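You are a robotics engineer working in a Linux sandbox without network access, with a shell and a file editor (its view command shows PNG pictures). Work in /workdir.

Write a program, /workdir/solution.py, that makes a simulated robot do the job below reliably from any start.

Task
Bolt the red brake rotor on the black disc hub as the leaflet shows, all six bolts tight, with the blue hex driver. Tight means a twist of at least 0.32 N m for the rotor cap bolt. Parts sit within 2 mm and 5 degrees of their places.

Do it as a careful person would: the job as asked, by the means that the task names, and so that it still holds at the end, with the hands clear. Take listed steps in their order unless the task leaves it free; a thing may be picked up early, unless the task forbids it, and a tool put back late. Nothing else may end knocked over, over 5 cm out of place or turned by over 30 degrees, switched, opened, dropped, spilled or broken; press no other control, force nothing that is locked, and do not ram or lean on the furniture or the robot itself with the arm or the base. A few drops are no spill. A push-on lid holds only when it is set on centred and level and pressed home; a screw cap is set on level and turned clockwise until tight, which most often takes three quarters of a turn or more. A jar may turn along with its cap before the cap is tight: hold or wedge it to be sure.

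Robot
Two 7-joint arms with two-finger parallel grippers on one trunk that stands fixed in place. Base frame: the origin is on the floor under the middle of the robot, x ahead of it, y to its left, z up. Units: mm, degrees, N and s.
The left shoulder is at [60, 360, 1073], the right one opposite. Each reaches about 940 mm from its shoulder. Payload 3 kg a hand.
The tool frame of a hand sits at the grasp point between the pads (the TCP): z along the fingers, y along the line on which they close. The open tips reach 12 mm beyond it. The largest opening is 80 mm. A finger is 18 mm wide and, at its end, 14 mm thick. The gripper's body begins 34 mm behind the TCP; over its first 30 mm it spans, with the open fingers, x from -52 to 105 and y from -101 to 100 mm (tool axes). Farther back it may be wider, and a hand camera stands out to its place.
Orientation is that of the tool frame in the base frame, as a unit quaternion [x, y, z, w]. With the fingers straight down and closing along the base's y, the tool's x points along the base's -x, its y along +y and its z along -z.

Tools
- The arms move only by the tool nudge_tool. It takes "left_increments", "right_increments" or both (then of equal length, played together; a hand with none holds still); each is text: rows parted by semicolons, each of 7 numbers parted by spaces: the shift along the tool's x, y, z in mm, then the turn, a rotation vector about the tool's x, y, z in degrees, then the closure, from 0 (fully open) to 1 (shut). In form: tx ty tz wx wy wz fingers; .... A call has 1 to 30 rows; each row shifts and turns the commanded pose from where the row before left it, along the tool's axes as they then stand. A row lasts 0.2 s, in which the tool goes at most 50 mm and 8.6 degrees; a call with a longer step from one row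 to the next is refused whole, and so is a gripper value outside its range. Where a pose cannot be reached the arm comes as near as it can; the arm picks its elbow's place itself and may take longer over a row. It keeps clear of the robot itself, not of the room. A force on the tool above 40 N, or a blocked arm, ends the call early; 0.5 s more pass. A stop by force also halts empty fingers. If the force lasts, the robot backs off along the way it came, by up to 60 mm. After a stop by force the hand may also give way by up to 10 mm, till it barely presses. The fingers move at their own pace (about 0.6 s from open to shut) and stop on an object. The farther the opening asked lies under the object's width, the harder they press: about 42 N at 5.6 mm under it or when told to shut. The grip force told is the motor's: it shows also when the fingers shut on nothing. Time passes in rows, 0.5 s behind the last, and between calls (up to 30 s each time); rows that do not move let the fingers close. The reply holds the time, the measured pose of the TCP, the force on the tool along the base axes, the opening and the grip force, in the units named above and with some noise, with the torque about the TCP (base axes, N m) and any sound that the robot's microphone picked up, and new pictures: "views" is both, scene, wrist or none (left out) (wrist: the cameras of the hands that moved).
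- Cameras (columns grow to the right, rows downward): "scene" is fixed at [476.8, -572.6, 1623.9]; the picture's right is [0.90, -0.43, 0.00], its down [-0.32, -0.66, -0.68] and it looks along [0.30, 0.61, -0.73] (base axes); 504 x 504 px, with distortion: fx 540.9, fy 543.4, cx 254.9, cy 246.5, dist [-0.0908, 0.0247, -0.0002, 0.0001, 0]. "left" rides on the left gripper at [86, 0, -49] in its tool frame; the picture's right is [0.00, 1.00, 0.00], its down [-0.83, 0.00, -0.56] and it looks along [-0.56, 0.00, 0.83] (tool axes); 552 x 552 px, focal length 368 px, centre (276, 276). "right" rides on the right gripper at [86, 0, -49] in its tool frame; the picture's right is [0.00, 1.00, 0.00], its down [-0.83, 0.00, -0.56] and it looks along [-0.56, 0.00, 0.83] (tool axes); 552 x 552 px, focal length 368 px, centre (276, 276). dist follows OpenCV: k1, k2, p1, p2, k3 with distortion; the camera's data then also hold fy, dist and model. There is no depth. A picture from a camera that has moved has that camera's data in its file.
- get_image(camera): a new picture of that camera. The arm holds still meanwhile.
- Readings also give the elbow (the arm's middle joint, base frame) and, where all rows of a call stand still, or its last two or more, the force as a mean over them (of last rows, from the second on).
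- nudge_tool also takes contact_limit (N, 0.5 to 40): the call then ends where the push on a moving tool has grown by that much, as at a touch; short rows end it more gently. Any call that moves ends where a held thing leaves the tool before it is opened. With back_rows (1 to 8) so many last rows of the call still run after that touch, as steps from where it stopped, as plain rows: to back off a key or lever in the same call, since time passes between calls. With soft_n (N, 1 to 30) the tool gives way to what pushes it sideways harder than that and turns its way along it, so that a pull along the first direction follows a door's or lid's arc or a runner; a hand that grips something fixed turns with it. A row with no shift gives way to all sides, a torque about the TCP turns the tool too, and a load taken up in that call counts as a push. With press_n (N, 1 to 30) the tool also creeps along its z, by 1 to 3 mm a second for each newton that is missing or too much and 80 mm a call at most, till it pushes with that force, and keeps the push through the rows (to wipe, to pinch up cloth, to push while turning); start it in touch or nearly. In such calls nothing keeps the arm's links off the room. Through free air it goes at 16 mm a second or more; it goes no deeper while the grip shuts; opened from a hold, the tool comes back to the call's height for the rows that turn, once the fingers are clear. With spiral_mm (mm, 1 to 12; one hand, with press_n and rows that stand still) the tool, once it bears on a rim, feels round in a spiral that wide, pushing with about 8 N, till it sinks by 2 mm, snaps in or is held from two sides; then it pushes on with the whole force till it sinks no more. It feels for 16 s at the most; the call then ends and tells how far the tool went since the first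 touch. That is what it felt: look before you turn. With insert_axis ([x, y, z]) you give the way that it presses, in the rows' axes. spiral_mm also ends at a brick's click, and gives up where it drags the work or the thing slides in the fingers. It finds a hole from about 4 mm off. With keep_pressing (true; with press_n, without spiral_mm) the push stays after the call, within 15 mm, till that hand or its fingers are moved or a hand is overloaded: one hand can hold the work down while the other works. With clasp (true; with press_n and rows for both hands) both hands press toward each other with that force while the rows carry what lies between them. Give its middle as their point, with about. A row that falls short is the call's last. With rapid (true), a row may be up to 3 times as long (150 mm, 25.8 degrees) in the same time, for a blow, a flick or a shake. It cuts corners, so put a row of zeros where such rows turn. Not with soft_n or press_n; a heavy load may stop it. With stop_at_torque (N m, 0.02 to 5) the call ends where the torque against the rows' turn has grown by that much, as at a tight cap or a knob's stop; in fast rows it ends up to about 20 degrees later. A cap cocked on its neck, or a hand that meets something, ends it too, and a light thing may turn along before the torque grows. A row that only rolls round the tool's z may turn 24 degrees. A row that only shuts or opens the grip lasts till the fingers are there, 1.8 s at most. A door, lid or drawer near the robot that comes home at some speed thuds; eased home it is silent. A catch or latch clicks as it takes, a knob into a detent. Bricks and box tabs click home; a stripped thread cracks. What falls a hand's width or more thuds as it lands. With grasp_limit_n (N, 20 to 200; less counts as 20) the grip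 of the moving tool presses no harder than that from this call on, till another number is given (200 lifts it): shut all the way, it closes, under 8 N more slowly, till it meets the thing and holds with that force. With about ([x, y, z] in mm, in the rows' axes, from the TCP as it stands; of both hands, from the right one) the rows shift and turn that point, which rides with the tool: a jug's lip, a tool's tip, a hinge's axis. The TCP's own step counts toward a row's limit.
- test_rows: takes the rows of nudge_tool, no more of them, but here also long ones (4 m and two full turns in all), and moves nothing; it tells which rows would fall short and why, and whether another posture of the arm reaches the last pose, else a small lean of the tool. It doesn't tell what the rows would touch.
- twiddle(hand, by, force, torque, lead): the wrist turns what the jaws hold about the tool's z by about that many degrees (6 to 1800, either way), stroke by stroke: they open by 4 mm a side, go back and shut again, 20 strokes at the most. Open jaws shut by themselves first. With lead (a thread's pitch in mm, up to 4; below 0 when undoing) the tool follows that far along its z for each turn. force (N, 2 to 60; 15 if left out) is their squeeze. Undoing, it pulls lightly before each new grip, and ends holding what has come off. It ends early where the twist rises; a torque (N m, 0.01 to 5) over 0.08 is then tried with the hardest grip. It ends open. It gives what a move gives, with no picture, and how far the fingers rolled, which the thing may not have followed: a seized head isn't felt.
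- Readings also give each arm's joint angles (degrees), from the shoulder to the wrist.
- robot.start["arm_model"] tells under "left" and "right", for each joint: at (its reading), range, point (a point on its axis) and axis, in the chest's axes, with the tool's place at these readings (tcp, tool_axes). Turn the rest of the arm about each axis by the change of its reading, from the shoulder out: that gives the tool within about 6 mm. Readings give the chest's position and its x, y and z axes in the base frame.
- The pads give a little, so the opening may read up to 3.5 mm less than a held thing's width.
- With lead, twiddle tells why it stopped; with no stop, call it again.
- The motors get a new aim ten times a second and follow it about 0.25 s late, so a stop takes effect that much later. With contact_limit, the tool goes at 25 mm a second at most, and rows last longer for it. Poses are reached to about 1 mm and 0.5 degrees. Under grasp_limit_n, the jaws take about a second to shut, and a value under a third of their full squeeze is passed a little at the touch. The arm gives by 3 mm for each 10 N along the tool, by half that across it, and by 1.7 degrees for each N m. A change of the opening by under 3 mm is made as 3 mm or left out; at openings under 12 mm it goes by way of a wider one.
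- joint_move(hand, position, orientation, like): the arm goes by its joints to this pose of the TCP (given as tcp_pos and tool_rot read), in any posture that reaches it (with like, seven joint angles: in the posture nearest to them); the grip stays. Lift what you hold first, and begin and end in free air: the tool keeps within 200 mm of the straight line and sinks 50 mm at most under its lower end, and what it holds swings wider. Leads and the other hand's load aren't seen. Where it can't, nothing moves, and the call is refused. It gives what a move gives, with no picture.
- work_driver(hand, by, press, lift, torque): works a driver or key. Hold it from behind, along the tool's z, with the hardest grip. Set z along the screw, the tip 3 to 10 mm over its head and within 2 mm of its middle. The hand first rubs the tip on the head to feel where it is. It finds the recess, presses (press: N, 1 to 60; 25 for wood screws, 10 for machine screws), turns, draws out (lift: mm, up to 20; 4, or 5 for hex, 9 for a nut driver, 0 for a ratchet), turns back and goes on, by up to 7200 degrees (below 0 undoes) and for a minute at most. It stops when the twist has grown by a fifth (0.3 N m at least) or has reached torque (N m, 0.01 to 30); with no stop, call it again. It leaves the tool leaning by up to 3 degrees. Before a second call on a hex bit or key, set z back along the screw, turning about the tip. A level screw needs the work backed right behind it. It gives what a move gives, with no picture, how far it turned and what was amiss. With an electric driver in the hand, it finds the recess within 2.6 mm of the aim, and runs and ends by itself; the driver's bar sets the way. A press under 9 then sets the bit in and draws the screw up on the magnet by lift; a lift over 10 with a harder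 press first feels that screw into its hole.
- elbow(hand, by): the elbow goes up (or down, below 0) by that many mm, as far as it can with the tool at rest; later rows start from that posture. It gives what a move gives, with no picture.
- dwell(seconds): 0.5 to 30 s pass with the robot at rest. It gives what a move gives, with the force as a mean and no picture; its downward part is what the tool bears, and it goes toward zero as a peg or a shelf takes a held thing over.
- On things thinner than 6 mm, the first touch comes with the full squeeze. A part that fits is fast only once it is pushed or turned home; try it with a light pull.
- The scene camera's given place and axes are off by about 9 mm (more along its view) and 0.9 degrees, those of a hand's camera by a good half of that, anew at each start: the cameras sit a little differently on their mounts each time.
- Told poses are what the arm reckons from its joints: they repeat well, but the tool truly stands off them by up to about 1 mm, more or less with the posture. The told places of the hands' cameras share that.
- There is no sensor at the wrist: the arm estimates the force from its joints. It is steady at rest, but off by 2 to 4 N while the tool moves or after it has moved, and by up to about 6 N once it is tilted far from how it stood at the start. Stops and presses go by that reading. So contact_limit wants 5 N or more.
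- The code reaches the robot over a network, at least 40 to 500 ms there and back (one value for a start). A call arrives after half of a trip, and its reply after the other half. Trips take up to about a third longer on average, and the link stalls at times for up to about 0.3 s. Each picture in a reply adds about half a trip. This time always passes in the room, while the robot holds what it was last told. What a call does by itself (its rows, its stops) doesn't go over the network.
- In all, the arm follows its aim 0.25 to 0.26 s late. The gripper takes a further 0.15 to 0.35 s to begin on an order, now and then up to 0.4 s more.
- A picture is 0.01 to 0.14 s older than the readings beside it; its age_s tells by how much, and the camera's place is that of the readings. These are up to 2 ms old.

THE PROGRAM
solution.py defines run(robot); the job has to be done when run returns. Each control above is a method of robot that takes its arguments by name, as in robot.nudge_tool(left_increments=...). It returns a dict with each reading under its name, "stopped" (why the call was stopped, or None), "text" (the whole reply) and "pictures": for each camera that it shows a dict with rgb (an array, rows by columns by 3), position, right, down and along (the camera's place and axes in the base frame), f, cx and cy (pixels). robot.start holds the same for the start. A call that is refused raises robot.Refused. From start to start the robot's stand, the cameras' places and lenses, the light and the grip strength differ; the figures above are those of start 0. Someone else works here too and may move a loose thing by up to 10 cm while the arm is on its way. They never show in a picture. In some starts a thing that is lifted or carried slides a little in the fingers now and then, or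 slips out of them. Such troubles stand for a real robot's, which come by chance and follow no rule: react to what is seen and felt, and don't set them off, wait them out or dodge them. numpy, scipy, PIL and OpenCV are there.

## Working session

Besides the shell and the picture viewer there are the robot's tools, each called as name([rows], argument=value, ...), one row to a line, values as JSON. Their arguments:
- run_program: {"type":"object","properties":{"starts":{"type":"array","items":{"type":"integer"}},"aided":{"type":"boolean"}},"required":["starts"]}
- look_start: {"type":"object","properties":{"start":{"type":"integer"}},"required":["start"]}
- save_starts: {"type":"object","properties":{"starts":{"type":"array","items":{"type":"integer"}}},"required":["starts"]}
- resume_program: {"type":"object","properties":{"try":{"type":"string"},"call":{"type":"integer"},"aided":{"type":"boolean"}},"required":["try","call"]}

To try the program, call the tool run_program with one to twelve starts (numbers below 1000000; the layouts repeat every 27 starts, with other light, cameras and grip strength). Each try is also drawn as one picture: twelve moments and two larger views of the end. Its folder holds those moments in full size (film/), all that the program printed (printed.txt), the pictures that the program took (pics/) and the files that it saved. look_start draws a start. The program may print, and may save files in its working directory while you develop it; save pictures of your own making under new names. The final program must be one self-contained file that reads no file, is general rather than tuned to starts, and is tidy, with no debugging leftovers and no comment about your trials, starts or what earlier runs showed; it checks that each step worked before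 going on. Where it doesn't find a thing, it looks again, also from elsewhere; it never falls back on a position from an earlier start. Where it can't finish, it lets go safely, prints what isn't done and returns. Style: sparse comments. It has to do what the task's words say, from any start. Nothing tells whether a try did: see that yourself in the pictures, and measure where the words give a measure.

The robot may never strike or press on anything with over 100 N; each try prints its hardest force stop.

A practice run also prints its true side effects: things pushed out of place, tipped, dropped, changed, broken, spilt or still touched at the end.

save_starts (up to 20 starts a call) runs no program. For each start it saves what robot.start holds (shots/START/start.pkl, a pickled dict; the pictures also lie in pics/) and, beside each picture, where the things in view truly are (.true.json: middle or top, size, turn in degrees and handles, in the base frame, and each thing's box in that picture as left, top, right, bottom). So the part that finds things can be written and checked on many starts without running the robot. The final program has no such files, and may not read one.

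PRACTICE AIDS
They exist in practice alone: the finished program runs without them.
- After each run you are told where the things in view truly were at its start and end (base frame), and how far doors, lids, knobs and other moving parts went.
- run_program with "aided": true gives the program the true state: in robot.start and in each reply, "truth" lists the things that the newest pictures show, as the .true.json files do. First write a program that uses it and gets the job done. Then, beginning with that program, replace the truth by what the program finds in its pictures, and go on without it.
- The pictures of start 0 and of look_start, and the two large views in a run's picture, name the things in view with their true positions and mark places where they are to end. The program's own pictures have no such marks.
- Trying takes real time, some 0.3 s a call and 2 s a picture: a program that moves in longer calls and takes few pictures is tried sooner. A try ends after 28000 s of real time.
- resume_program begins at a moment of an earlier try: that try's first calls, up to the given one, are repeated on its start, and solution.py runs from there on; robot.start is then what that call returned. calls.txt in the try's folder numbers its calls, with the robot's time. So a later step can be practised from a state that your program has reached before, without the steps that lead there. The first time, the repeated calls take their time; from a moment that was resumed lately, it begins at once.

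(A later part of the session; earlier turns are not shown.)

run_program(starts=[104,112,113,114,115,116,117,118,119,120,121,122], aided=true)

```text
start 104: the program ran to its end; ended at 784 s after 482 calls; force stops 0; side effects: none; picture: runs/032_start104/film.png
truly, at the start (base frame, mm): red brake rotor middle [810.0, 140.0, 838.0], turned -70.0 degrees; rotor cap bolt middle [740.0, -130.0, 825.0], turned -90.0 degrees; rotor cap bolt middle [740.0, -158.0, 825.0], turned -90.0 degrees; rotor cap bolt middle [740.0, -186.0, 825.0], turned -90.0 degrees; rotor cap bolt middle [740.0, -214.0, 825.0], turned -90.0 degrees; rotor cap bolt middle [740.0, -242.0, 825.0], turned -90.0 degrees; rotor cap bolt middle [740.0, -270.0, 825.0], turned -90.0 degrees; green star driver middle [780.0, 429.0, 806.0], turned -90.0 degrees; black disc hub middle [835.0, -30.0, 877.0], turned -90.0 degrees; rotor job board middle [790.0, -30.0, 824.0], turned -90.0 degrees
truly, at the end (base frame, mm): red brake rotor middle [710.0, 4.0, 931.0], turned -87.0 degrees; rotor cap bolt middle [740.0, -130.0, 825.0], turned -90.0 degrees; rotor cap bolt middle [740.0, -158.0, 825.0], turned -90.0 degrees; rotor cap bolt middle [740.0, -186.0, 825.0], turned -90.0 degrees; rotor cap bolt middle [740.0, -214.0, 825.0], turned -90.0 degrees; rotor cap bolt middle [740.0, -242.0, 825.0], turned -90.0 degrees; rotor cap bolt middle [728.0, -276.0, 815.0], turned -82.0 degrees
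start_bolt: the bolt does not enter its hole
at call 142 235.5
start_bolt: the bolt does not enter its hole
at call 208 342.3
start_bolt: the bolt does not enter its hole
at call 274 447.4
start_bolt: the bolt does not enter its hole
at call 339 551.6
start_bolt: the bolt does not enter its hole
at call 405 657.4
start_bolt: the bolt does not enter its hole
at call 473 765.1
Not done: 0 of the 6 bolts are in and 0 are tight.

start 112: the program ran to its end; ended at 760 s after 451 calls; force stops 1, the hardest at 40 N; side effects: none; picture: runs/032_start112/film.png
truly, at the start (base frame, mm): red brake rotor middle [810.0, 140.0, 838.0], turned -70.0 degrees; rotor cap bolt middle [740.0, -130.0, 825.0], turned -90.0 degrees; rotor cap bolt middle [740.0, -158.0, 825.0], turned -90.0 degrees; rotor cap bolt middle [740.0, -186.0, 825.0], turned -90.0 degrees; rotor cap bolt middle [740.0, -214.0, 825.0], turned -90.0 degrees; rotor cap bolt middle [740.0, -242.0, 825.0], turned -90.0 degrees; rotor cap bolt middle [740.0, -270.0, 825.0], turned -90.0 degrees; blue hex driver middle [850.0, -220.0, 871.0], turned -90.0 degrees; black disc hub middle [835.0, -30.0, 877.0], turned -90.0 degrees; rotor job board middle [790.0, -30.0, 824.0], turned -90.0 degrees
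truly, at the end (base frame, mm): red brake rotor middle [706.0, 1.0, 931.0], turned -90.0 degrees; rotor cap bolt middle [740.0, -130.0, 825.0], turned -90.0 degrees; rotor cap bolt middle [740.0, -158.0, 825.0], turned -90.0 degrees; rotor cap bolt middle [740.0, -186.0, 825.0], turned -90.0 degrees; rotor cap bolt middle [740.0, -214.0, 825.0], turned -90.0 degrees; rotor cap bolt middle [740.0, -242.0, 825.0], turned -90.0 degrees; rotor cap bolt middle [726.0, -273.0, 812.0], turned -83.0 degrees
move_hub: the hub met something
at call 51 98.0
take_bolt: the right hand was stopped in row 3 (right hand): the force on the tool passed its limit at 40 N (the readings are from after the stop); the commanded pose is now the measured one
at call 145 272.4
start_bolt: the bolt does not enter its hole
at call 227 398.9
start_bolt: the bolt does not enter its hole
at call 301 513.7
start_bolt: the bolt does not enter its hole
at call 373 630.9
start_bolt: the bolt does not enter its hole
at call 442 740.5
Not done: 0 of the 6 bolts are in and 0 are tight.

start 113: the program ran to its end; ended at 1511 s after 771 calls; force stops 0; side effects: none; picture: runs/032_start113/film.png
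truly, at the start (base frame, mm): red brake rotor middle [760.0, 190.0, 838.0], turned -70.0 degrees; rotor cap bolt middle [690.0, -80.0, 825.0], turned -90.0 degrees; rotor cap bolt middle [690.0, -108.0, 825.0], turned -90.0 degrees; rotor cap bolt middle [690.0, -136.0, 825.0], turned -90.0 degrees; rotor cap bolt middle [690.0, -164.0, 825.0], turned -90.0 degrees; rotor cap bolt middle [690.0, -192.0, 825.0], turned -90.0 degrees; rotor cap bolt middle [690.0, -220.0, 825.0], turned -90.0 degrees; blue hex driver middle [800.0, -170.0, 871.0], turned -90.0 degrees; black disc hub middle [785.0, 20.0, 877.0], turned -90.0 degrees; rotor job board middle [740.0, 20.0, 824.0], turned -90.0 degrees; green star driver middle [730.0, 479.0, 806.0], turned -90.0 degrees
truly, at the end (base frame, mm): red brake rotor middle [656.0, 54.0, 931.0], turned -92.0 degrees; rotor cap bolt middle [636.0, 44.0, 931.0], turned -179.0 degrees; rotor cap bolt middle [674.0, 41.0, 931.0], turned -59.0 degrees; rotor cap bolt middle [638.0, 66.0, 931.0], turned -116.0 degrees; rotor cap bolt middle [676.0, 63.0, 931.0], turned 179.0 degrees; rotor cap bolt middle [655.0, 32.0, 931.0], turned -1.0 degrees
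start_bolt: the bolt does not enter its hole
at call 191 330.2
start_bolt: the bolt does not enter its hole
at call 465 898.2
take_driver: the driver is not where it should be
at call 584 1074.2
Done: the rotor is on the hub and its six bolts are tight.

start 114: the program ran to its end; ended at 607 s after 325 calls; force stops 0; side effects: none; picture: runs/032_start114/film.png
truly, at the start (base frame, mm): red brake rotor middle [760.0, 240.0, 838.0], turned -70.0 degrees; rotor cap bolt middle [690.0, -30.0, 825.0], turned -90.0 degrees; rotor cap bolt middle [690.0, -58.0, 825.0], turned -90.0 degrees; rotor cap bolt middle [690.0, -86.0, 825.0], turned -90.0 degrees; rotor cap bolt middle [690.0, -114.0, 825.0], turned -90.0 degrees; rotor cap bolt middle [690.0, -142.0, 825.0], turned -90.0 degrees; rotor cap bolt middle [690.0, -170.0, 825.0], turned -90.0 degrees; blue hex driver middle [800.0, -120.0, 871.0], turned -90.0 degrees; rotor leaflet middle [960.0, -180.0, 933.0], turned -90.0 degrees; black disc hub middle [785.0, 70.0, 877.0], turned -90.0 degrees; green star driver middle [730.0, 529.0, 806.0], turned -90.0 degrees; rotor job board middle [740.0, 70.0, 824.0], turned -90.0 degrees
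truly, at the end (base frame, mm): red brake rotor middle [655.0, 99.0, 931.0], turned -89.0 degrees; rotor cap bolt middle [690.0, -30.0, 825.0], turned -90.0 degrees; rotor cap bolt middle [690.0, -58.0, 825.0], turned -90.0 degrees; rotor cap bolt middle [690.0, -86.0, 825.0], turned -90.0 degrees; rotor cap bolt middle [690.0, -114.0, 825.0], turned -90.0 degrees; rotor cap bolt middle [644.0, -119.0, 815.0], turned -86.0 degrees; rotor cap bolt middle [654.0, 77.0, 936.0], turned -60.0 degrees
start_bolt: the bolt does not enter its hole
at call 167 299.9
survey: the bolt is not in the fingers
at call 191 348.2
check_bolt: the bolt is not where it should be
at call 223 407.2
check_bolt: the bolt is not where it should be
at call 255 470.4
check_bolt: the bolt is not where it should be
at call 287 533.3
check_bolt: the bolt is not where it should be
at call 319 596.2
Not done: 1 of the 6 bolts are in and 0 are tight.

start 115: the program ran to its end; ended at 515 s after 325 calls; force stops 0; side effects: none; picture: runs/032_start115/film.png
truly, at the start (base frame, mm): red brake rotor middle [660.0, 190.0, 838.0], turned -70.0 degrees; rotor cap bolt middle [590.0, -80.0, 825.0], turned -90.0 degrees; rotor cap bolt middle [590.0, -108.0, 825.0], turned -90.0 degrees; rotor cap bolt middle [590.0, -136.0, 825.0], turned -90.0 degrees; rotor cap bolt middle [590.0, -164.0, 825.0], turned -90.0 degrees; rotor cap bolt middle [590.0, -192.0, 825.0], turned -90.0 degrees; rotor cap bolt middle [590.0, -220.0, 825.0], turned -90.0 degrees; blue hex driver middle [700.0, -170.0, 871.0], turned -90.0 degrees; black disc hub middle [685.0, 20.0, 877.0], turned -90.0 degrees; rotor job board middle [640.0, 20.0, 824.0], turned -90.0 degrees; green star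 driver middle [630.0, 479.0, 806.0], turned -90.0 degrees; rotor leaflet middle [860.0, -230.0, 933.0], turned -90.0 degrees
truly, at the end (base frame, mm): red brake rotor middle [686.0, 19.0, 931.0], turned -89.0 degrees; rotor cap bolt middle [590.0, -80.0, 825.0], turned -90.0 degrees; rotor cap bolt middle [590.0, -108.0, 825.0], turned -90.0 degrees; rotor cap bolt middle [590.0, -136.0, 825.0], turned -90.0 degrees; rotor cap bolt middle [590.0, -164.0, 825.0], turned -90.0 degrees; rotor cap bolt middle [529.0, -197.0, 812.0], turned 28.0 degrees; rotor cap bolt middle [684.0, -2.0, 936.0], turned -47.0 degrees; green star driver middle [630.0, 479.0, 806.0], turned -90.0 degrees; blue hex driver middle [700.0, -170.0, 871.0], turned -90.0 degrees
start_bolt: the bolt does not enter its hole
at call 147 228.9
start_bolt: the bolt does not enter its hole
at call 218 332.9
survey: the bolt is not in the fingers
at call 223 338.8
check_bolt: the bolt is not where it should be
at call 255 392.5
check_bolt: the bolt is not where it should be
at call 287 449.1
check_bolt: the bolt is not where it should be
at call 319 505.8
Not done: 1 of the 6 bolts are in and 0 are tight.

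start 116: the program ran to its end; ended at 621 s after 308 calls; force stops 0; side effects: disc bolt on the floor; picture: runs/032_start116/film.png
truly, at the start (base frame, mm): red brake rotor middle [710.0, 190.0, 838.0], turned -70.0 degrees; rotor cap bolt middle [640.0, -80.0, 825.0], turned -90.0 degrees; rotor cap bolt middle [640.0, -108.0, 825.0], turned -90.0 degrees; rotor cap bolt middle [640.0, -136.0, 825.0], turned -90.0 degrees; rotor cap bolt middle [640.0, -164.0, 825.0], turned -90.0 degrees; rotor cap bolt middle [640.0, -192.0, 825.0], turned -90.0 degrees; rotor cap bolt middle [640.0, -220.0, 825.0], turned -90.0 degrees; black disc hub middle [735.0, 20.0, 877.0], turned -90.0 degrees; rotor job board middle [690.0, 20.0, 824.0], turned -90.0 degrees; blue hex driver middle [750.0, -170.0, 871.0], turned -90.0 degrees; green star driver middle [680.0, 479.0, 806.0], turned -90.0 degrees
truly, at the end (base frame, mm): red brake rotor middle [697.0, 39.0, 931.0], turned -87.0 degrees; rotor cap bolt middle [640.0, -80.0, 825.0], turned -90.0 degrees; rotor cap bolt middle [640.0, -108.0, 825.0], turned -90.0 degrees; rotor cap bolt middle [640.0, -136.0, 825.0], turned -90.0 degrees; rotor cap bolt middle [640.0, -164.0, 825.0], turned -90.0 degrees; rotor cap bolt middle [21.0, 390.0, 3.0], turned -54.0 degrees; rotor cap bolt middle [696.0, 17.0, 936.0], turned -61.0 degrees
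start_bolt: the bolt does not enter its hole
at call 162 314.4
survey: the bolt is not in the fingers
at call 174 337.1
check_bolt: the bolt is not where it should be
at call 206 402.6
check_bolt: the bolt is not where it should be
at call 238 471.4
check_bolt: the bolt is not where it should be
at call 270 540.6
check_bolt: the bolt is not where it should be
at call 302 609.7
Not done: 1 of the 6 bolts are in and 0 are tight.

start 117: the program ran to its end; ended at 560 s after 279 calls; force stops 0; side effects: none; picture: runs/032_start117/film.png
truly, at the start (base frame, mm): red brake rotor middle [710.0, 140.0, 838.0], turned -70.0 degrees; rotor cap bolt middle [640.0, -130.0, 825.0], turned -90.0 degrees; rotor cap bolt middle [640.0, -158.0, 825.0], turned -90.0 degrees; rotor cap bolt middle [640.0, -186.0, 825.0], turned -90.0 degrees; rotor cap bolt middle [640.0, -214.0, 825.0], turned -90.0 degrees; rotor cap bolt middle [640.0, -242.0, 825.0], turned -90.0 degrees; rotor cap bolt middle [640.0, -270.0, 825.0], turned -90.0 degrees; blue hex driver middle [750.0, -220.0, 871.0], turned -90.0 degrees; rotor leaflet middle [910.0, -280.0, 933.0], turned -90.0 degrees; black disc hub middle [735.0, -30.0, 877.0], turned -90.0 degrees; rotor job board middle [690.0, -30.0, 824.0], turned -90.0 degrees; green star driver middle [680.0, 429.0, 806.0], turned -90.0 degrees
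truly, at the end (base frame, mm): red brake rotor middle [734.0, -31.0, 931.0], turned -91.0 degrees; rotor cap bolt middle [640.0, -130.0, 825.0], turned -90.0 degrees; rotor cap bolt middle [640.0, -158.0, 825.0], turned -90.0 degrees; rotor cap bolt middle [640.0, -186.0, 825.0], turned -90.0 degrees; rotor cap bolt middle [640.0, -214.0, 825.0], turned -90.0 degrees; rotor cap bolt middle [640.0, -242.0, 825.0], turned -90.0 degrees; rotor cap bolt middle [599.0, -161.0, 812.0], turned 2.0 degrees; green star driver middle [680.0, 429.0, 806.0], turned -90.0 degrees
start_bolt: the bolt does not enter its hole
at call 121 251.8
survey: the bolt is not in the fingers
at call 145 300.5
check_bolt: the bolt is not where it should be
at call 177 361.6
check_bolt: the bolt is not where it should be
at call 209 423.8
check_bolt: the bolt is not where it should be
at call 241 488.0
check_bolt: the bolt is not where it should be
at call 273 550.6
Not done: 0 of the 6 bolts are in and 0 are tight.

start 118: the program ran to its end; ended at 564 s after 315 calls; force stops 0; side effects: disc bolt on the floor; picture: runs/032_start118/film.png
truly, at the start (base frame, mm): red brake rotor middle [810.0, 140.0, 838.0], turned -70.0 degrees; rotor cap bolt middle [740.0, -130.0, 825.0], turned -90.0 degrees; rotor cap bolt middle [740.0, -158.0, 825.0], turned -90.0 degrees; rotor cap bolt middle [740.0, -186.0, 825.0], turned -90.0 degrees; rotor cap bolt middle [740.0, -214.0, 825.0], turned -90.0 degrees; rotor cap bolt middle [740.0, -242.0, 825.0], turned -90.0 degrees; rotor cap bolt middle [740.0, -270.0, 825.0], turned -90.0 degrees; blue hex driver middle [850.0, -220.0, 871.0], turned -90.0 degrees
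truly, at the end (base frame, mm): red brake rotor middle [709.0, 2.0, 931.0], turned -89.0 degrees; rotor cap bolt middle [740.0, -130.0, 825.0], turned -90.0 degrees; rotor cap bolt middle [740.0, -158.0, 825.0], turned -90.0 degrees; rotor cap bolt middle [740.0, -186.0, 825.0], turned -90.0 degrees; rotor cap bolt middle [740.0, -214.0, 825.0], turned -90.0 degrees; rotor cap bolt middle [636.0, -677.0, 3.0], turned -91.0 degrees; rotor cap bolt middle [709.0, -20.0, 936.0], turned -54.0 degrees
start_bolt: the bolt does not enter its hole
at call 161 276.7
survey: the bolt is not in the fingers
at call 181 313.2
check_bolt: the bolt is not where it should be
at call 213 370.5
check_bolt: the bolt is not where it should be
at call 245 431.8
check_bolt: the bolt is not where it should be
at call 277 492.9
check_bolt: the bolt is not where it should be
at call 309 553.8
Not done: 1 of the 6 bolts are in and 0 are tight.

start 119: the program ran to its end; ended at 461 s after 298 calls; force stops 0; side effects: disc bolt on the floor; picture: runs/032_start119/film.png
truly, at the start (base frame, mm): red brake rotor middle [760.0, 190.0, 838.0], turned -70.0 degrees; rotor cap bolt middle [690.0, -80.0, 825.0], turned -90.0 degrees; rotor cap bolt middle [690.0, -108.0, 825.0], turned -90.0 degrees; rotor cap bolt middle [690.0, -136.0, 825.0], turned -90.0 degrees; rotor cap bolt middle [690.0, -164.0, 825.0], turned -90.0 degrees; rotor cap bolt middle [690.0, -192.0, 825.0], turned -90.0 degrees; rotor cap bolt middle [690.0, -220.0, 825.0], turned -90.0 degrees; blue hex driver middle [800.0, -170.0, 871.0], turned -90.0 degrees; rotor job board middle [740.0, 20.0, 824.0], turned -90.0 degrees; black disc hub middle [785.0, 20.0, 877.0], turned -90.0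 degrees
truly, at the end (base frame, mm): red brake rotor middle [655.0, 52.0, 931.0], turned -87.0 degrees; rotor cap bolt middle [690.0, -80.0, 825.0], turned -90.0 degrees; rotor cap bolt middle [690.0, -108.0, 825.0], turned -90.0 degrees; rotor cap bolt middle [690.0, -136.0, 825.0], turned -90.0 degrees; rotor cap bolt middle [690.0, -164.0, 825.0], turned -90.0 degrees; rotor cap bolt middle [690.0, -192.0, 825.0], turned -90.0 degrees
move_hub: the hub met something
at call 51 85.6
start_bolt: the bolt does not enter its hole
at call 190 299.9
survey: the bolt is not in the fingers
at call 196 307.1
check_bolt: the bolt is not where it should be
at call 228 356.2
check_bolt: the bolt is not where it should be
at call 260 405.4
check_bolt: the bolt is not where it should be
at call 292 455.1
Not done: 0 of the 6 bolts are in and 0 are tight.

start 120: the program ran to its end; ended at 623 s after 337 calls; force stops 0; side effects: none; picture: runs/032_start120/film.png
truly, at the start (base frame, mm): red brake rotor middle [660.0, 190.0, 838.0], turned -70.0 degrees; rotor cap bolt middle [590.0, -80.0, 825.0], turned -90.0 degrees; rotor cap bolt middle [590.0, -108.0, 825.0], turned -90.0 degrees; rotor cap bolt middle [590.0, -136.0, 825.0], turned -90.0 degrees; rotor cap bolt middle [590.0, -164.0, 825.0], turned -90.0 degrees; rotor cap bolt middle [590.0, -192.0, 825.0], turned -90.0 degrees; rotor cap bolt middle [590.0, -220.0, 825.0], turned -90.0 degrees; black disc hub middle [685.0, 20.0, 877.0], turned -90.0 degrees; blue hex driver middle [700.0, -170.0, 871.0], turned -90.0 degrees; rotor job board middle [640.0, 20.0, 824.0], turned -90.0 degrees; green star driver middle [630.0, 479.0, 806.0], turned -90.0 degrees; rotor leaflet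 middle [860.0, -230.0, 933.0], turned -90.0 degrees
truly, at the end (base frame, mm): red brake rotor middle [684.0, 20.0, 931.0], turned -90.0 degrees; rotor cap bolt middle [590.0, -80.0, 825.0], turned -90.0 degrees; rotor cap bolt middle [590.0, -108.0, 825.0], turned -90.0 degrees; rotor cap bolt middle [590.0, -136.0, 825.0], turned -90.0 degrees; rotor cap bolt middle [590.0, -164.0, 825.0], turned -90.0 degrees; rotor cap bolt middle [481.0, -125.0, 803.0], turned -49.0 degrees; rotor cap bolt middle [683.0, -2.0, 936.0], turned -2.0 degrees; blue hex driver middle [700.0, -170.0, 871.0], turned -90.0 degrees
take_bolt: the bolt is not in the fingers
at call 79 150.8
start_bolt: the bolt does not enter its hole
at call 211 371.8
survey: the bolt is not in the fingers
at call 235 420.3
check_bolt: the bolt is not where it should be
at call 267 481.1
check_bolt: the bolt is not where it should be
at call 299 546.4
check_bolt: the bolt is not where it should be
at call 331 611.7
Not done: 1 of the 6 bolts are in and 0 are tight.

start 121: the program ran to its end; ended at 1121 s after 552 calls; force stops 0; side effects: none; picture: runs/032_start121/film.png
truly, at the start (base frame, mm): red brake rotor middle [710.0, 190.0, 838.0], turned -70.0 degrees; rotor cap bolt middle [640.0, -80.0, 825.0], turned -90.0 degrees; rotor cap bolt middle [640.0, -108.0, 825.0], turned -90.0 degrees; rotor cap bolt middle [640.0, -136.0, 825.0], turned -90.0 degrees; rotor cap bolt middle [640.0, -164.0, 825.0], turned -90.0 degrees; rotor cap bolt middle [640.0, -192.0, 825.0], turned -90.0 degrees; rotor cap bolt middle [640.0, -220.0, 825.0], turned -90.0 degrees; blue hex driver middle [750.0, -170.0, 871.0], turned -90.0 degrees; rotor leaflet middle [910.0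, -230.0, 933.0], turned -90.0 degrees; green star driver middle [680.0, 479.0, 806.0], turned -90.0 degrees; black disc hub middle [735.0, 20.0, 877.0], turned -90.0 degrees; rotor job board middle [690.0, 20.0, 824.0], turned -90.0 degrees
truly, at the end (base frame, mm): red brake rotor middle [701.0, 43.0, 931.0], turned -92.0 degrees; rotor cap bolt middle [681.0, 34.0, 931.0], turned -110.0 degrees; rotor cap bolt middle [719.0, 30.0, 931.0], turned 10.0 degrees; rotor cap bolt middle [703.0, 65.0, 931.0], turned 133.0 degrees; rotor cap bolt middle [683.0, 56.0, 931.0], turned -118.0 degrees; rotor cap bolt middle [721.0, 52.0, 931.0], turned 113.0 degrees; rotor cap bolt middle [699.0, 21.0, 931.0], turned -45.0 degrees; green star driver middle [680.0, 479.0, 806.0], turned -90.0 degrees
Done: the rotor is on the hub and its six bolts are tight.

start 122: the program ran to its end; ended at 1003 s after 539 calls; force stops 1, the hardest at 40 N; side effects: none; picture: runs/032_start122/film.png
truly, at the start (base frame, mm): red brake rotor middle [710.0, 140.0, 838.0], turned -70.0 degrees; rotor cap bolt middle [640.0, -130.0, 825.0], turned -90.0 degrees; rotor cap bolt middle [640.0, -158.0, 825.0], turned -90.0 degrees; rotor cap bolt middle [640.0, -186.0, 825.0], turned -90.0 degrees; rotor cap bolt middle [640.0, -214.0, 825.0], turned -90.0 degrees; rotor cap bolt middle [640.0, -242.0, 825.0], turned -90.0 degrees; rotor cap bolt middle [640.0, -270.0, 825.0], turned -90.0 degrees; blue hex driver middle [750.0, -220.0, 871.0], turned -90.0 degrees; black disc hub middle [735.0, -30.0, 877.0], turned -90.0 degrees; rotor job board middle [690.0, -30.0, 824.0], turned -90.0 degrees; green star driver middle [680.0, 429.0, 806.0],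 turned -90.0 degrees
truly, at the end (base frame, mm): red brake rotor middle [735.0, -30.0, 931.0], turned -88.0 degrees; rotor cap bolt middle [640.0, -130.0, 825.0], turned -90.0 degrees; rotor cap bolt middle [640.0, -158.0, 825.0], turned -90.0 degrees; rotor cap bolt middle [640.0, -186.0, 825.0], turned -90.0 degrees; rotor cap bolt middle [631.0, -214.0, 825.0], turned -90.0 degrees; rotor cap bolt middle [755.0, -20.0, 936.0], turned 114.0 degrees; rotor cap bolt middle [734.0, -52.0, 936.0], turned -51.0 degrees; green star driver middle [680.0, 429.0, 806.0], turned -90.0 degrees
start_bolt: the bolt does not enter its hole
at call 198 375.2
start_bolt: the bolt does not enter its hole
at call 267 503.0
start_bolt: the bolt does not enter its hole
at call 335 627.8
start_bolt: the bolt does not enter its hole
at call 402 748.6
start_bolt: the bolt does not enter its hole
at call 468 868.1
start_bolt: the right hand was stopped in row 8 (right hand): the force on the tool passed its limit at 40 N (the readings are from after the stop); the commanded pose is now the measured one
at call 530 979.7
Not done: 2 of the 6 bolts are in and 0 are tight.
```

```bash
cd /workdir; for s in 104 112 113 114 115 116 117 118 119 120 121 122; do echo "== $s"; grep -E "depth|rise|#####" runs/032_start$s/trace.txt | awk '{ if ($3=="depth") printf "%s d=%s ", $1, $4; else if ($3=="rise") printf "r=%s | ", $4; else print "\n", $0 }' | cut -c1-600; echo; done
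```

```text
== 104
108 d=1.42 r=3.00 | 114 d=-1.39 r=3.20 | 121 d=4.71 r=2.70 | 128 d=5.08 r=3.20 | 135 d=5.19 r=2.40 | 140 d=4.57 r=2.70 | 
  142  235.5 ##### TROUBLE the bolt does not enter its hole
176 d=4.82 r=2.50 | 181 d=4.92 r=2.90 | 188 d=4.89 r=2.00 | 195 d=5.11 r=3.20 | 200 d=5.60 r=2.30 | 206 d=5.27 r=2.20 | 
  208  342.3 ##### TROUBLE the bolt does not enter its hole
241 d=5.65 r=2.20 | 246 d=5.40 r=2.00 | 252 d=5.85 r=2.90 | 259 d=5.64 r=2.50 | 264 d=5.69 r=2.50 | 272 d=5.59 r=2.60 | 
  274  447.4 ##### TROUBLE the bolt does not enter its hole
309 d=5.92 r=2.10 | 314 d=5.74 r=2.50 | 322 d=5.99 r=2.80 | 327 d=5.81 r=2.60 | 332 d=6.44 r=2.60 | 337 d=6.01 r=2.70 | 
  339  551.6 ##### TROUBLE the bolt does not enter its hole
374 d=5.99 r=2.10 | 379 d=6.53 r=2.50 | 386 d=6.36 r=2.50 | 391 d=6.03 r=2.40 | 396 d=5.67 r=2.20 | 403 d=6.44 r=2.70 | 
  405  657.4 ##### TROUBLE the bolt does not enter its hole
438 d=6.28 r=2.40 | 445 d=6.21 r=2.20 | 452 d=6.49 r=2.30 | 457 d=6.42 r=2.30 | 464 d=5.75 r=2.50 | 471 d=6.34 r=2.50 | 
  473  765.1 ##### TROUBLE the bolt does not enter its hole

== 112

   51   98.0 ##### TROUBLE the hub met something

  145  272.4 ##### TROUBLE the right hand was stopped in row 3 (right hand): the force on the tool passed its limit at 40 N (the readings are from after the stop); the commanded pose is now the measured one
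191 d=1.88 r=3.20 | 198 d=-1.11 r=2.80 | 204 d=1.64 r=3.10 | 211 d=-1.42 r=2.50 | 219 d=1.61 r=2.90 | 225 d=-1.33 r=2.40 | 
  227  398.9 ##### TROUBLE the bolt does not enter its hole
262 d=-1.32 r=3.00 | 271 d=2.37 r=3.20 | 279 d=2.08 r=3.10 | 284 d=-0.93 r=2.60 | 290 d=0.57 r=3.20 | 299 d=2.52 r=3.00 | 
  301  513.7 ##### TROUBLE the bolt does not enter its hole
337 d=1.96 r=3.10 | 343 d=2.26 r=3.40 | 351 d=2.20 r=3.10 | 358 d=-1.00 r=2.30 | 364 d=2.11 r=3.50 | 371 d=-1.12 r=2.50 | 
  373  630.9 ##### TROUBLE the bolt does not enter its hole
407 d=2.10 r=3.30 | 413 d=0.09 r=2.60 | 420 d=2.22 r=3.10 | 427 d=-0.60 r=2.50 | 434 d=-1.06 r=2.30 | 440 d=-1.04 r=3.20 | 
  442  740.5 ##### TROUBLE the bolt does not enter its hole

== 113
108 d=2.06 r=3.10 | 114 d=1.83 r=2.90 | 120 d=2.09 r=3.30 | 126 d=0.89 r=0.00 | 150 d=2.48 r=2.90 | 158 d=2.22 r=2.80 | 166 d=2.37 r=2.90 | 175 d=2.11 r=2.90 | 182 d=1.38 r=3.10 | 189 d=-1.60 r=2.40 | 
  191  330.2 ##### TROUBLE the bolt does not enter its hole
226 d=0.60 r=0.80 | 250 d=2.50 r=0.10 | 429 d=2.63 r=3.20 | 436 d=2.63 r=3.30 | 442 d=2.63 r=3.30 | 448 d=2.30 r=3.00 | 456 d=2.37 r=3.30 | 463 d=2.49 r=3.40 | 
  465  898.2 ##### TROUBLE the bolt does not enter its hole
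499 d=2.16 r=3.30 | 507 d=2.25 r=3.20 | 515 d=2.12 r=3.10 | 520 d=-0.76 r=2.80 | 527 d=2.11 r=3.30 | 533 d=2.03 r=0.00 | 554 d=2.01 r=0.00 | 575 d=2.19 r=0.00 | 
  584 1074.2 ##### TROUBLE the driver is not where it should be

== 114
101 d=2.07 r=3.20 | 109 d=1.79 r=0.00 | 133 d=2.19 r=3.10 | 139 d=2.23 r=3.50 | 145 d=1.86 r=3.00 | 153 d=1.39 r=3.30 | 160 d=-1.95 r=3.60 | 165 d=-2.16 r=2.30 | 
  167  299.9 ##### TROUBLE the bolt does not enter its hole

  191  348.2 ##### TROUBLE the bolt is not in the fingers

  223  407.2 ##### TROUBLE the bolt is not where it should be

  255  470.4 ##### TROUBLE the bolt is not where it should be

  287  533.3 ##### TROUBLE the bolt is not where it should be

  319  596.2 ##### TROUBLE the bolt is not where it should be

== 115
86 d=2.02 r=0.00 | 109 d=2.38 r=3.00 | 115 d=2.37 r=3.00 | 121 d=2.35 r=3.10 | 129 d=2.16 r=3.20 | 137 d=2.48 r=2.70 | 145 d=2.13 r=2.90 | 
  147  228.9 ##### TROUBLE the bolt does not enter its hole
182 d=-1.63 r=2.70 | 188 d=-3.59 r=2.00 | 195 d=-3.63 r=3.30 | 202 d=-3.41 r=2.30 | 209 d=-3.50 r=2.30 | 216 d=-3.57 r=3.10 | 
  218  332.9 ##### TROUBLE the bolt does not enter its hole

  223  338.8 ##### TROUBLE the bolt is not in the fingers

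  255  392.5 ##### TROUBLE the bolt is not where it should be

  287  449.1 ##### TROUBLE the bolt is not where it should be

  319  505.8 ##### TROUBLE the bolt is not where it should be

== 116
99 d=1.99 r=3.40 | 105 d=2.13 r=0.10 | 127 d=1.98 r=3.00 | 133 d=1.94 r=3.30 | 140 d=1.53 r=3.00 | 147 d=-1.37 r=2.60 | 153 d=1.19 r=3.30 | 160 d=-2.09 r=3.10 | 
  162  314.4 ##### TROUBLE the bolt does not enter its hole

  174  337.1 ##### TROUBLE the bolt is not in the fingers

  206  402.6 ##### TROUBLE the bolt is not where it should be

  238  471.4 ##### TROUBLE the bolt is not where it should be

  270  540.6 ##### TROUBLE the bolt is not where it should be

  302  609.7 ##### TROUBLE the bolt is not where it should be

== 117
85 d=2.32 r=3.30 | 93 d=2.23 r=2.70 | 100 d=2.41 r=3.40 | 106 d=2.30 r=3.20 | 112 d=2.39 r=3.30 | 119 d=2.09 r=3.10 | 
  121  251.8 ##### TROUBLE the bolt does not enter its hole

  145  300.5 ##### TROUBLE the bolt is not in the fingers

  177  361.6 ##### TROUBLE the bolt is not where it should be

  209  423.8 ##### TROUBLE the bolt is not where it should be

  241  488.0 ##### TROUBLE the bolt is not where it should be

  273  550.6 ##### TROUBLE the bolt is not where it should be

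== 118
100 d=1.94 r=3.10 | 106 d=1.95 r=0.00 | 130 d=1.15 r=3.00 | 135 d=-1.86 r=2.40 | 142 d=-1.67 r=2.90 | 147 d=-1.86 r=3.10 | 152 d=-1.93 r=2.40 | 159 d=-2.10 r=3.30 | 
  161  276.7 ##### TROUBLE the bolt does not enter its hole

  181  313.2 ##### TROUBLE the bolt is not in the fingers

  213  370.5 ##### TROUBLE the bolt is not where it should be

  245  431.8 ##### TROUBLE the bolt is not where it should be

  277  492.9 ##### TROUBLE the bolt is not where it should be

  309  553.8 ##### TROUBLE the bolt is not where it should be

== 119

   51   85.6 ##### TROUBLE the hub met something
158 d=2.13 r=3.20 | 164 d=2.15 r=3.40 | 171 d=1.56 r=3.30 | 176 d=-1.91 r=3.40 | 183 d=-1.63 r=3.20 | 188 d=-1.76 r=3.20 | 
  190  299.9 ##### TROUBLE the bolt does not enter its hole

  196  307.1 ##### TROUBLE the bolt is not in the fingers

  228  356.2 ##### TROUBLE the bolt is not where it should be

  260  405.4 ##### TROUBLE the bolt is not where it should be

  292  455.1 ##### TROUBLE the bolt is not where it should be

== 120

   79  150.8 ##### TROUBLE the bolt is not in the fingers
126 d=2.35 r=3.10 | 132 d=2.40 r=3.10 | 138 d=2.49 r=3.50 | 146 d=2.18 r=3.30 | 154 d=1.38 r=0.10 | 176 d=2.68 r=3.50 | 182 d=2.45 r=3.20 | 190 d=2.72 r=3.30 | 197 d=2.03 r=2.70 | 203 d=2.21 r=2.80 | 209 d=2.36 r=3.20 | 
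  211  371.8 ##### TROUBLE the bolt does not enter its hole

  235  420.3 ##### TROUBLE the bolt is not in the fingers

  267  481.1 ##### TROUBLE the bolt is not where it should be

  299  546.4 ##### TROUBLE the bolt is not where it should be

  331  611.7 ##### TROUBLE the bolt is not where it should be

== 121
101 d=2.40 r=3.20 | 109 d=2.00 r=0.10 | 133 d=2.92 r=0.00 | 157 d=-0.93 r=3.40 | 164 d=1.81 r=0.00 | 345 d=1.42 r=0.10 | 367 d=2.39 r=0.00 | 390 d=2.06 r=0.10 | 

== 122
86 d=2.60 r=3.20 | 92 d=2.42 r=3.10 | 98 d=2.23 r=0.10 | 120 d=2.63 r=3.50 | 126 d=2.26 r=3.50 | 132 d=2.62 r=3.10 | 140 d=2.38 r=-0.10 | 162 d=2.09 r=3.00 | 168 d=2.35 r=3.20 | 176 d=2.16 r=3.30 | 181 d=-1.16 r=3.20 | 189 d=1.69 r=3.10 | 196 d=1.98 r=2.80 | 
  198  375.2 ##### TROUBLE the bolt does not enter its hole
232 d=2.13 r=3.20 | 238 d=1.90 r=3.00 | 244 d=2.03 r=3.30 | 249 d=-1.13 r=3.20 | 257 d=1.68 r=3.30 | 265 d=1.67 r=2.80 | 
  267  503.0 ##### TROUBLE the bolt does not enter its hole
300 d=-1.23 r=2.30 | 308 d=1.89 r=3.10 | 316 d=1.68 r=2.30 | 321 d=-1.40 r=2.50 | 327 d=1.57 r=3.00 | 333 d=-1.41 r=3.20 | 
  335  627.8 ##### TROUBLE the bolt does not enter its hole
370 d=-1.02 r=3.20 | 377 d=-1.00 r=3.30 | 382 d=-0.66 r=2.80 | 388 d=-1.01 r=2.70 | 393 d=-0.93 r=2.80 | 400 d=-1.11 r=3.50 | 
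  402  748.6 ##### TROUBLE the bolt does not enter its hole
437 d=-1.25 r=3.20 | 443 d=-0.88 r=3.40 | 448 d=-1.10 r=3.30 | 453 d=-1.04 r=2.80 | 460 d=-1.14 r=2.80 | 466 d=-1.31 r=2.60 | 
  468  868.1 ##### TROUBLE the bolt does not enter its hole
501 d=-1.16 r=3.00 | 506 d=-0.99 r=3.40 | 513 d=-0.93 r=2.90 | 518 d=-1.31 r=2.50 | 525 d=-1.29 r=2.50 | 
  530  979.7 ##### TROUBLE the right hand was stopped in row 8 (right hand): the force on the tool passed its limit at 40 N (the readings are from after the stop); the commanded pose is now the measured one
```

```bash
cd /workdir && awk '$1>=70 && $1<=125' runs/032_start104/trace.txt | cut -c1-230
```

```text
  70  119.7     look 21 e [-0.52 -0.21  0.68] [-0.19 -0.03 -0.21] bias [ 0.72  0.57 -0.01]
  70  119.7         TRUE red brake rotor [710.00 4.00 962.00] -91.00 0 [960.00 963.00]
  70  119.7 seen rotor <710.52 4.24 960.80 y-30.82 t0.37> 0.64 moved [-0.49 -0.47 -1.26] tried 0
  71  122.6     l go 10 <643.22 22.47 940.59 y76.10 t0.34> e [ 0.27 -0.21  0.06] f [-0.40 -0.60 -1.20] tw 0.18 w 18.00 g 23.50  
  72  122.6     look 22 e [ 0.24  0.02 -0.04] [ 0.06 -0.13  0.01] bias [ 0.71  0.69 -0.06]
  72  122.6         TRUE red brake rotor [711.00 5.00 938.00] -91.00 0 [936.00 940.00]
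  72  122.6 seen rotor <711.88 5.27 937.38 y-30.67 t0.13> 0.67 moved [ 0.04  0.06 -0.01] tried 0
  73  124.1     l go 3 <643.01 22.59 939.04 y76.10 t0.34> e [ 0.08 -0.1   0.03] f [-1.00 0.10 -1.10] tw 0.17 w 18.00 g 22.60  
  74  127.7     l go 15 <643.11 21.99 932.04 y76.10 t0.67> e [ 0.18 -0.7   1.53] f [-3.00 1.10 3.60] tw 0.13 w 18.00 g 23.10  
  74  127.7 set -1.75 <711.81 4.48 929.54 y-30.73 t0.58>
  75  129.6     l go 1 <643.01 21.99 932.04 y76.10 t0.67> e [ 0.08 -0.7   1.53] f [-1.60 0.40 -0.10] tw 0.14 w 27.00 g 0.00  
  76  131.2     l go 5 <642.61 22.59 954.94 y76.03 t0.11> e [-0.32 -0.1  -0.57] f [0.00 0.70 -0.50] tw -0.04 w 27.00 g 0.00  
  77  135.2     l go 17 <681.31 4.49 1035.14 y-178.28 t4.82> e [-0.15  0.06 -0.18] f [-0.30 -0.80 -1.50] tw 0.16 w 27.00 g 0.10  
  78  135.2     look 23 e [-0.09  0.21 -0.11] [0.05 0.18 0.3 ] bias [ 0.74  0.76 -0.03]
  78  135.2         TRUE red brake rotor [711.00 4.00 931.00] -91.00 0 [930.00 932.00]
  79  138.0     l go 10 <695.84 30.66 1034.77 y121.21 t5.03> e [-0.04 -0.25 -0.54] f [-1.00 0.40 -1.20] tw 0.26 w 27.00 g 0.00  
  80  138.0     look 24 e [-0.   -0.15 -0.48] [ 0.05 -0.13 -0.16] bias [0.76 0.81 0.  ]
  80  138.0 mounted <711.83 5.45 931.74 y-30.39 t0.13> 0.89 <711.78 5.11 929.29 y29.27 t0.00> 0.86 <711.60 5.18 929.29 y29.27 t0.00>
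  81  141.2     l go 11 <400.56 400.31 1148.30 y179.89 t0.41> e [ 0.56  0.31 -1.7 ] f [-0.10 -0.60 -0.90] tw 0.13 w 27.00 g 0.20  
  82  144.2     r go 12 <591.64 -37.04 1194.82 y-160.89 t0.11> e [ 0.5  -0.16  0.14] f [-1.30 -2.00 0.20] tw 0.06 w 80.00 g 0.00  
  83  144.2     look 25 e [ 0.59  0.24 -0.24] [-0.04  0.03 -0.11] bias [-0.92  0.46 -0.07]
  84  146.4     r go 7 <672.18 -24.74 1030.53 y-141.02 t14.90> e [0.29 0.58 0.06] f [-1.30 -0.60 -0.50] tw 0.06 w 80.00 g 0.00  
  85  146.4     look 26 e [0.06 0.69 0.35] [ 0.01  0.09 -0.24] bias [-1.03  0.52  0.08]
  86  149.4     r go 11 <690.77 15.42 1039.88 y149.40 t0.23> e [-0.44 -0.37  0.34] f [-2.00 1.30 -1.70] tw 0.03 w 80.00 g 0.00  
  87  149.4     look 27 e [-0.36 -0.51  0.47] [ 0.01 -0.24  0.09] bias [-0.99  0.44  0.14]
  88  154.4     r go 21 <719.71 -12.36 1039.84 y-60.93 t0.11> e [0.42 0.59 0.3 ] f [-2.20 -0.10 -0.80] tw 0.03 w 80.00 g 0.10  
  89  154.4     look 28 e [0.31 0.4  0.19] [-0.03 -0.04 -0.15] bias [-1.05  0.35  0.08]
  90  157.8     r go 13 <728.65 12.25 1039.98 y19.45 t0.26> e [-0.07  0.18  0.44] f [-1.50 1.70 0.10] tw 0.11 w 80.00 g 0.00  
  91  157.8     look 29 e [0.13 0.17 0.48] [-0.01 -0.2   0.05] bias [-0.95  0.34  0.1 ]
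  91  157.8 cal [-3.57 -3.56 -0.58 -0.4  -0.16  0.46] [0.86 0.87 0.73 0.72]
  91  157.8 rotor <710.24 4.42 931.92 y-30.63 t0.00>
  91  157.8 ===== mount_rotor
  91  157.8 plan 0 -3.50 44.80
  92  159.8     r go 1 <728.65 12.24 1040.10 y19.34 t0.26> e [-0.13  0.09  0.32] f [-1.50 1.70 0.10] tw 0.11 w 13.50 g 0.20  
  93  165.8     r go 27 <735.85 -271.66 856.50 y-149.87 t0.16> e [-0.42 -0.07  0.57] f [-0.60 -0.30 -0.80] tw 0.20 w 13.50 g 0.00  
  94  165.8     look 30 e [-0.45  0.19  0.81] [-0.04 -0.21  0.2 ] bias [-0.96  0.47  0.22]
  94  165.8 seen rack <738.86 -200.76 827.13 y-0.18 t0.00> 0.80 moved [-0.47 -0.92  0.  ] tried 0
  94  165.8 seen bolt <738.64 -270.62 832.13 y0.00 t0.00> 1.00 moved [0.   0.14 0.  ] tried 0
  95  167.4     r go 4 <735.44 -271.73 842.52 y-149.87 t0.23> e [-0.17  0.64 -0.41] f [-1.90 -0.60 -0.20] tw 0.08 w 13.50 g 0.20  
  96  170.1     r go 11 <735.44 -271.93 839.42 y-149.87 t0.16> e [0. 0. 0.] f [-2.60 0.00 0.40] tw 0.06 w 13.50 g 0.10 stopped in row 10 (right hand): the force on the tool changed by as much as was asked; the commanded 
  97  171.6     r go 6 <735.64 -271.93 839.52 y-150.45 t0.26> e [0. 0. 0.] f [-3.40 1.10 0.90] tw 0.06 w 13.50 g 0.10 stopped in row 4 (right hand): the force on the tool changed by as much as was asked; the commanded  
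  97  171.6 felt [ 0.03  0.44 -0.41]
  98  172.3     r go 1 <735.74 -271.93 839.52 y-150.45 t0.26> e [ 0.1  0.  -0.8] f [-3.40 1.00 0.60] tw 0.08 w 13.50 g 0.10  
  99  173.6     r go 1 <735.64 -271.93 839.82 y-150.45 t0.26> e [ 0.   0.  -0.5] f [-1.90 -0.20 -0.10] tw 0.06 w 7.50 g 22.80  
 100  174.4     r go 1 <735.64 -271.93 839.82 y-150.45 t0.26> e [ 0.   0.  -0.5] f [-1.90 -0.20 -0.10] tw 0.05 w 7.50 g 23.10  
 101  176.0     r go 5 <735.54 -271.93 853.12 y-150.45 t0.26> e [-0.1  0.  -0.2] f [-3.00 -1.80 0.80] tw 0.06 w 7.50 g 22.70  
 101  176.0 ===== take_bolt
 102  180.0     r go 17 <707.64 -20.63 955.12 y-93.49 t0.00> e [-1.01  0.16 -1.09] f [-1.90 0.50 0.30] tw 0.12 w 7.50 g 22.70  
 103  180.0     look 31 e [-0.97 -0.12 -1.25] [0.04 0.05 0.22] bias [-0.95  0.33  0.14]
 103  180.0         TRUE rotor cap bolt [708.00 -17.00 941.00] -33.00 0 [934.00 947.00]
 103  180.0 seen rotor <710.58 4.24 931.46 y29.33 t0.00> 0.63 moved [ 0.34 -0.18 -0.45] tried 0
 103  180.0 seen bolt <707.77 -18.07 947.67 y0.22 t0.07> 0.95 moved [-0.09 -0.42  0.  ] tried 0
 104  181.4     r go 3 <708.95 -20.97 953.14 y-93.49 t0.00> e [-0.1  -0.42 -0.12] f [-2.00 -2.20 1.20] tw 0.20 w 7.50 g 22.50  
 105  182.6     r go 3 <708.95 -20.97 953.14 y-93.49 t0.00> e [-0.1  -0.42 -0.12] f [-2.10 -2.10 1.10] tw 0.20 w 7.50 g 23.20  
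 106  183.8     r go 3 <708.25 -20.37 952.94 y-93.49 t0.00> e [-0.8   0.18 -0.32] f [-2.20 -2.00 1.00] tw 0.20 w 7.50 g 22.80  
 107  185.8     r go 13 <708.35 -20.67 950.34 y-93.49 t0.11> e [0. 0. 0.] f [-0.80 -0.70 0.20] tw 0.10 w 7.00 g 23.00 stopped in row 7 (right hand): the force on the tool changed by as much as was asked; the commanded  
 108  187.0     r go 8 <708.45 -20.67 950.34 y-93.49 t0.11> e [0. 0. 0.] f [-0.90 -0.60 0.30] tw 0.09 w 7.00 g 22.90 stopped in row 3 (right hand): the force on the tool changed by as much as was asked; the commanded  
 108  187.0 depth 1.42 [-0.6  -0.12 -1.42] <-2.84 0.06 7.30 y-93.63 t0.00>
 109  188.4     r go 4 <708.55 -20.57 953.34 y-93.49 t0.00> e [0.1 0.1 0. ] f [-1.50 -0.40 0.70] tw -0.04 w 7.00 g 22.70  
 109  188.4 rise 3.00
 110  189.6     r go 3 <709.05 -19.87 954.24 y-93.97 t0.00> e [-0.    0.68 -0.52] f [-1.30 -2.00 1.50] tw -0.04 w 7.00 g 23.00  
 111  189.6     look 32 e [-0.14  0.76 -0.45] [ 0.01  0.04 -0.27] bias [-1.02  0.37  0.17]
 111  189.6         TRUE red brake rotor [710.00 4.00 931.00] -87.00 0 [930.00 932.00]
 111  189.6         TRUE rotor cap bolt [710.00 -17.00 940.00] -13.00 0 [933.00 946.00]
 111  189.6 seen rotor <709.51 4.05 931.49 y32.96 t0.00> 0.66 moved [-1.07 -0.2   0.03] tried 0
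 111  189.6 seen bolt <709.03 -18.89 947.01 y-0.27 t0.04> 1.00 moved [-0.   -1.94  0.  ] tried 0
 112  191.1     r go 3 <709.68 -19.13 953.27 y-93.97 t0.00> e [ 0.31 -0.28 -0.01] f [-1.30 -0.60 0.20] tw -0.03 w 7.00 g 22.80  
 113  192.3     r go 3 <709.38 -18.93 953.27 y-93.49 t0.00> e [ 0.01 -0.08 -0.01] f [-2.90 0.00 0.40] tw 0.01 w 7.00 g 22.80  
 114  194.2     r go 13 <709.38 -18.83 953.17 y-93.49 t0.00> e [0. 0. 0.] f [-3.20 0.00 0.20] tw 0.01 w 7.00 g 22.90 stopped in row 6 (right hand): the force on the tool changed by as much as was asked; the commanded  
 114  194.2 depth -1.39 [0.01 0.02 1.39] <-0.91 -0.06 7.30 y-93.63 t0.00>
 115  195.6     r go 4 <709.18 -18.83 956.37 y-93.49 t0.00> e [-0.2  0.   0.2] f [-2.20 -0.80 -1.30] tw 0.12 w 7.00 g 22.40  
 115  195.6 rise 3.20
 116  196.8     r go 3 <709.18 -18.73 954.87 y-93.49 t0.00> e [-0.19  0.12  0.09] f [-1.90 -0.80 -0.50] tw 0.12 w 7.00 g 23.40  
 117  196.8     look 33 e [0.   0.24 0.28] [0.04 0.04 0.22] bias [-0.92  0.43  0.27]
 117  196.8         TRUE rotor cap bolt [710.00 -16.00 940.00] -13.00 0 [934.00 947.00]
 117  196.8 seen rotor <709.65 4.06 931.58 y32.96 t0.00> 0.65 moved [0.15 0.02 0.09] tried 0
 117  196.8 seen bolt <709.34 -17.60 947.77 y0.22 t0.06> 1.00 moved [-0.15  0.11  0.  ] tried 0
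 118  198.3     r go 3 <709.88 -18.87 953.37 y-93.97 t0.00> e [ 0.25  0.67 -0.01] f [-2.00 -1.30 0.10] tw 0.01 w 7.00 g 23.60  
 119  199.5     r go 3 <709.08 -19.77 953.27 y-93.97 t0.00> e [-0.55 -0.23 -0.11] f [-2.00 0.10 -0.40] tw 0.02 w 7.00 g 23.00  
 120  200.7     r go 3 <709.18 -19.77 953.27 y-93.49 t0.00> e [-0.45 -0.23 -0.11] f [-1.90 0.50 0.30] tw -0.01 w 7.00 g 22.50  
 121  203.9     r go 13 <709.98 -19.27 947.17 y-93.49 t0.00> e [0.35 0.27 1.29] f [-2.80 -0.30 1.50] tw 0.10 w 7.00 g 22.90  
 121  203.9 depth 4.71 [ 0.35  0.27 -4.71] <-1.01 0.09 7.30 y-93.63 t0.00>
 122  205.5     r go 5 <709.78 -19.37 949.87 y-93.49 t0.00> e [-0.2 -0.1 -0.3] f [-3.10 -0.90 1.70] tw 0.08 w 7.00 g 22.90  
 122  205.5 rise 2.70
 123  207.1     r go 5 <709.68 -19.47 954.57 y-93.49 t0.00> e [ 0.05  0.07 -0.31] f [-2.50 -0.10 -0.70] tw 0.01 w 7.00 g 23.10  
 124  207.1     look 34 e [-0.17  0.01 -0.45] [0.02 0.04 0.23] bias [-1.03  0.4   0.2 ]
 124  207.1         TRUE rotor cap bolt [710.00 -23.00 944.00] -5.00 47 [936.00 952.00]
 124  207.1 seen rotor <709.68 3.81 931.38 y32.91 t0.00> 0.64 moved [ 0.02 -0.25 -0.2 ] tried 0
 124  207.1 seen bolt <710.09 -18.00 947.13 y0.23 t0.04> 0.43 moved [0.66 0.53 0.  ] tried 0
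 125  208.6     r go 3 <709.57 -19.50 953.60 y-93.49 t0.00> e [ 0.53 -0.38  0.42] f [-2.40 -0.10 -0.70] tw 0.07 w 7.00 g 22.90  
```

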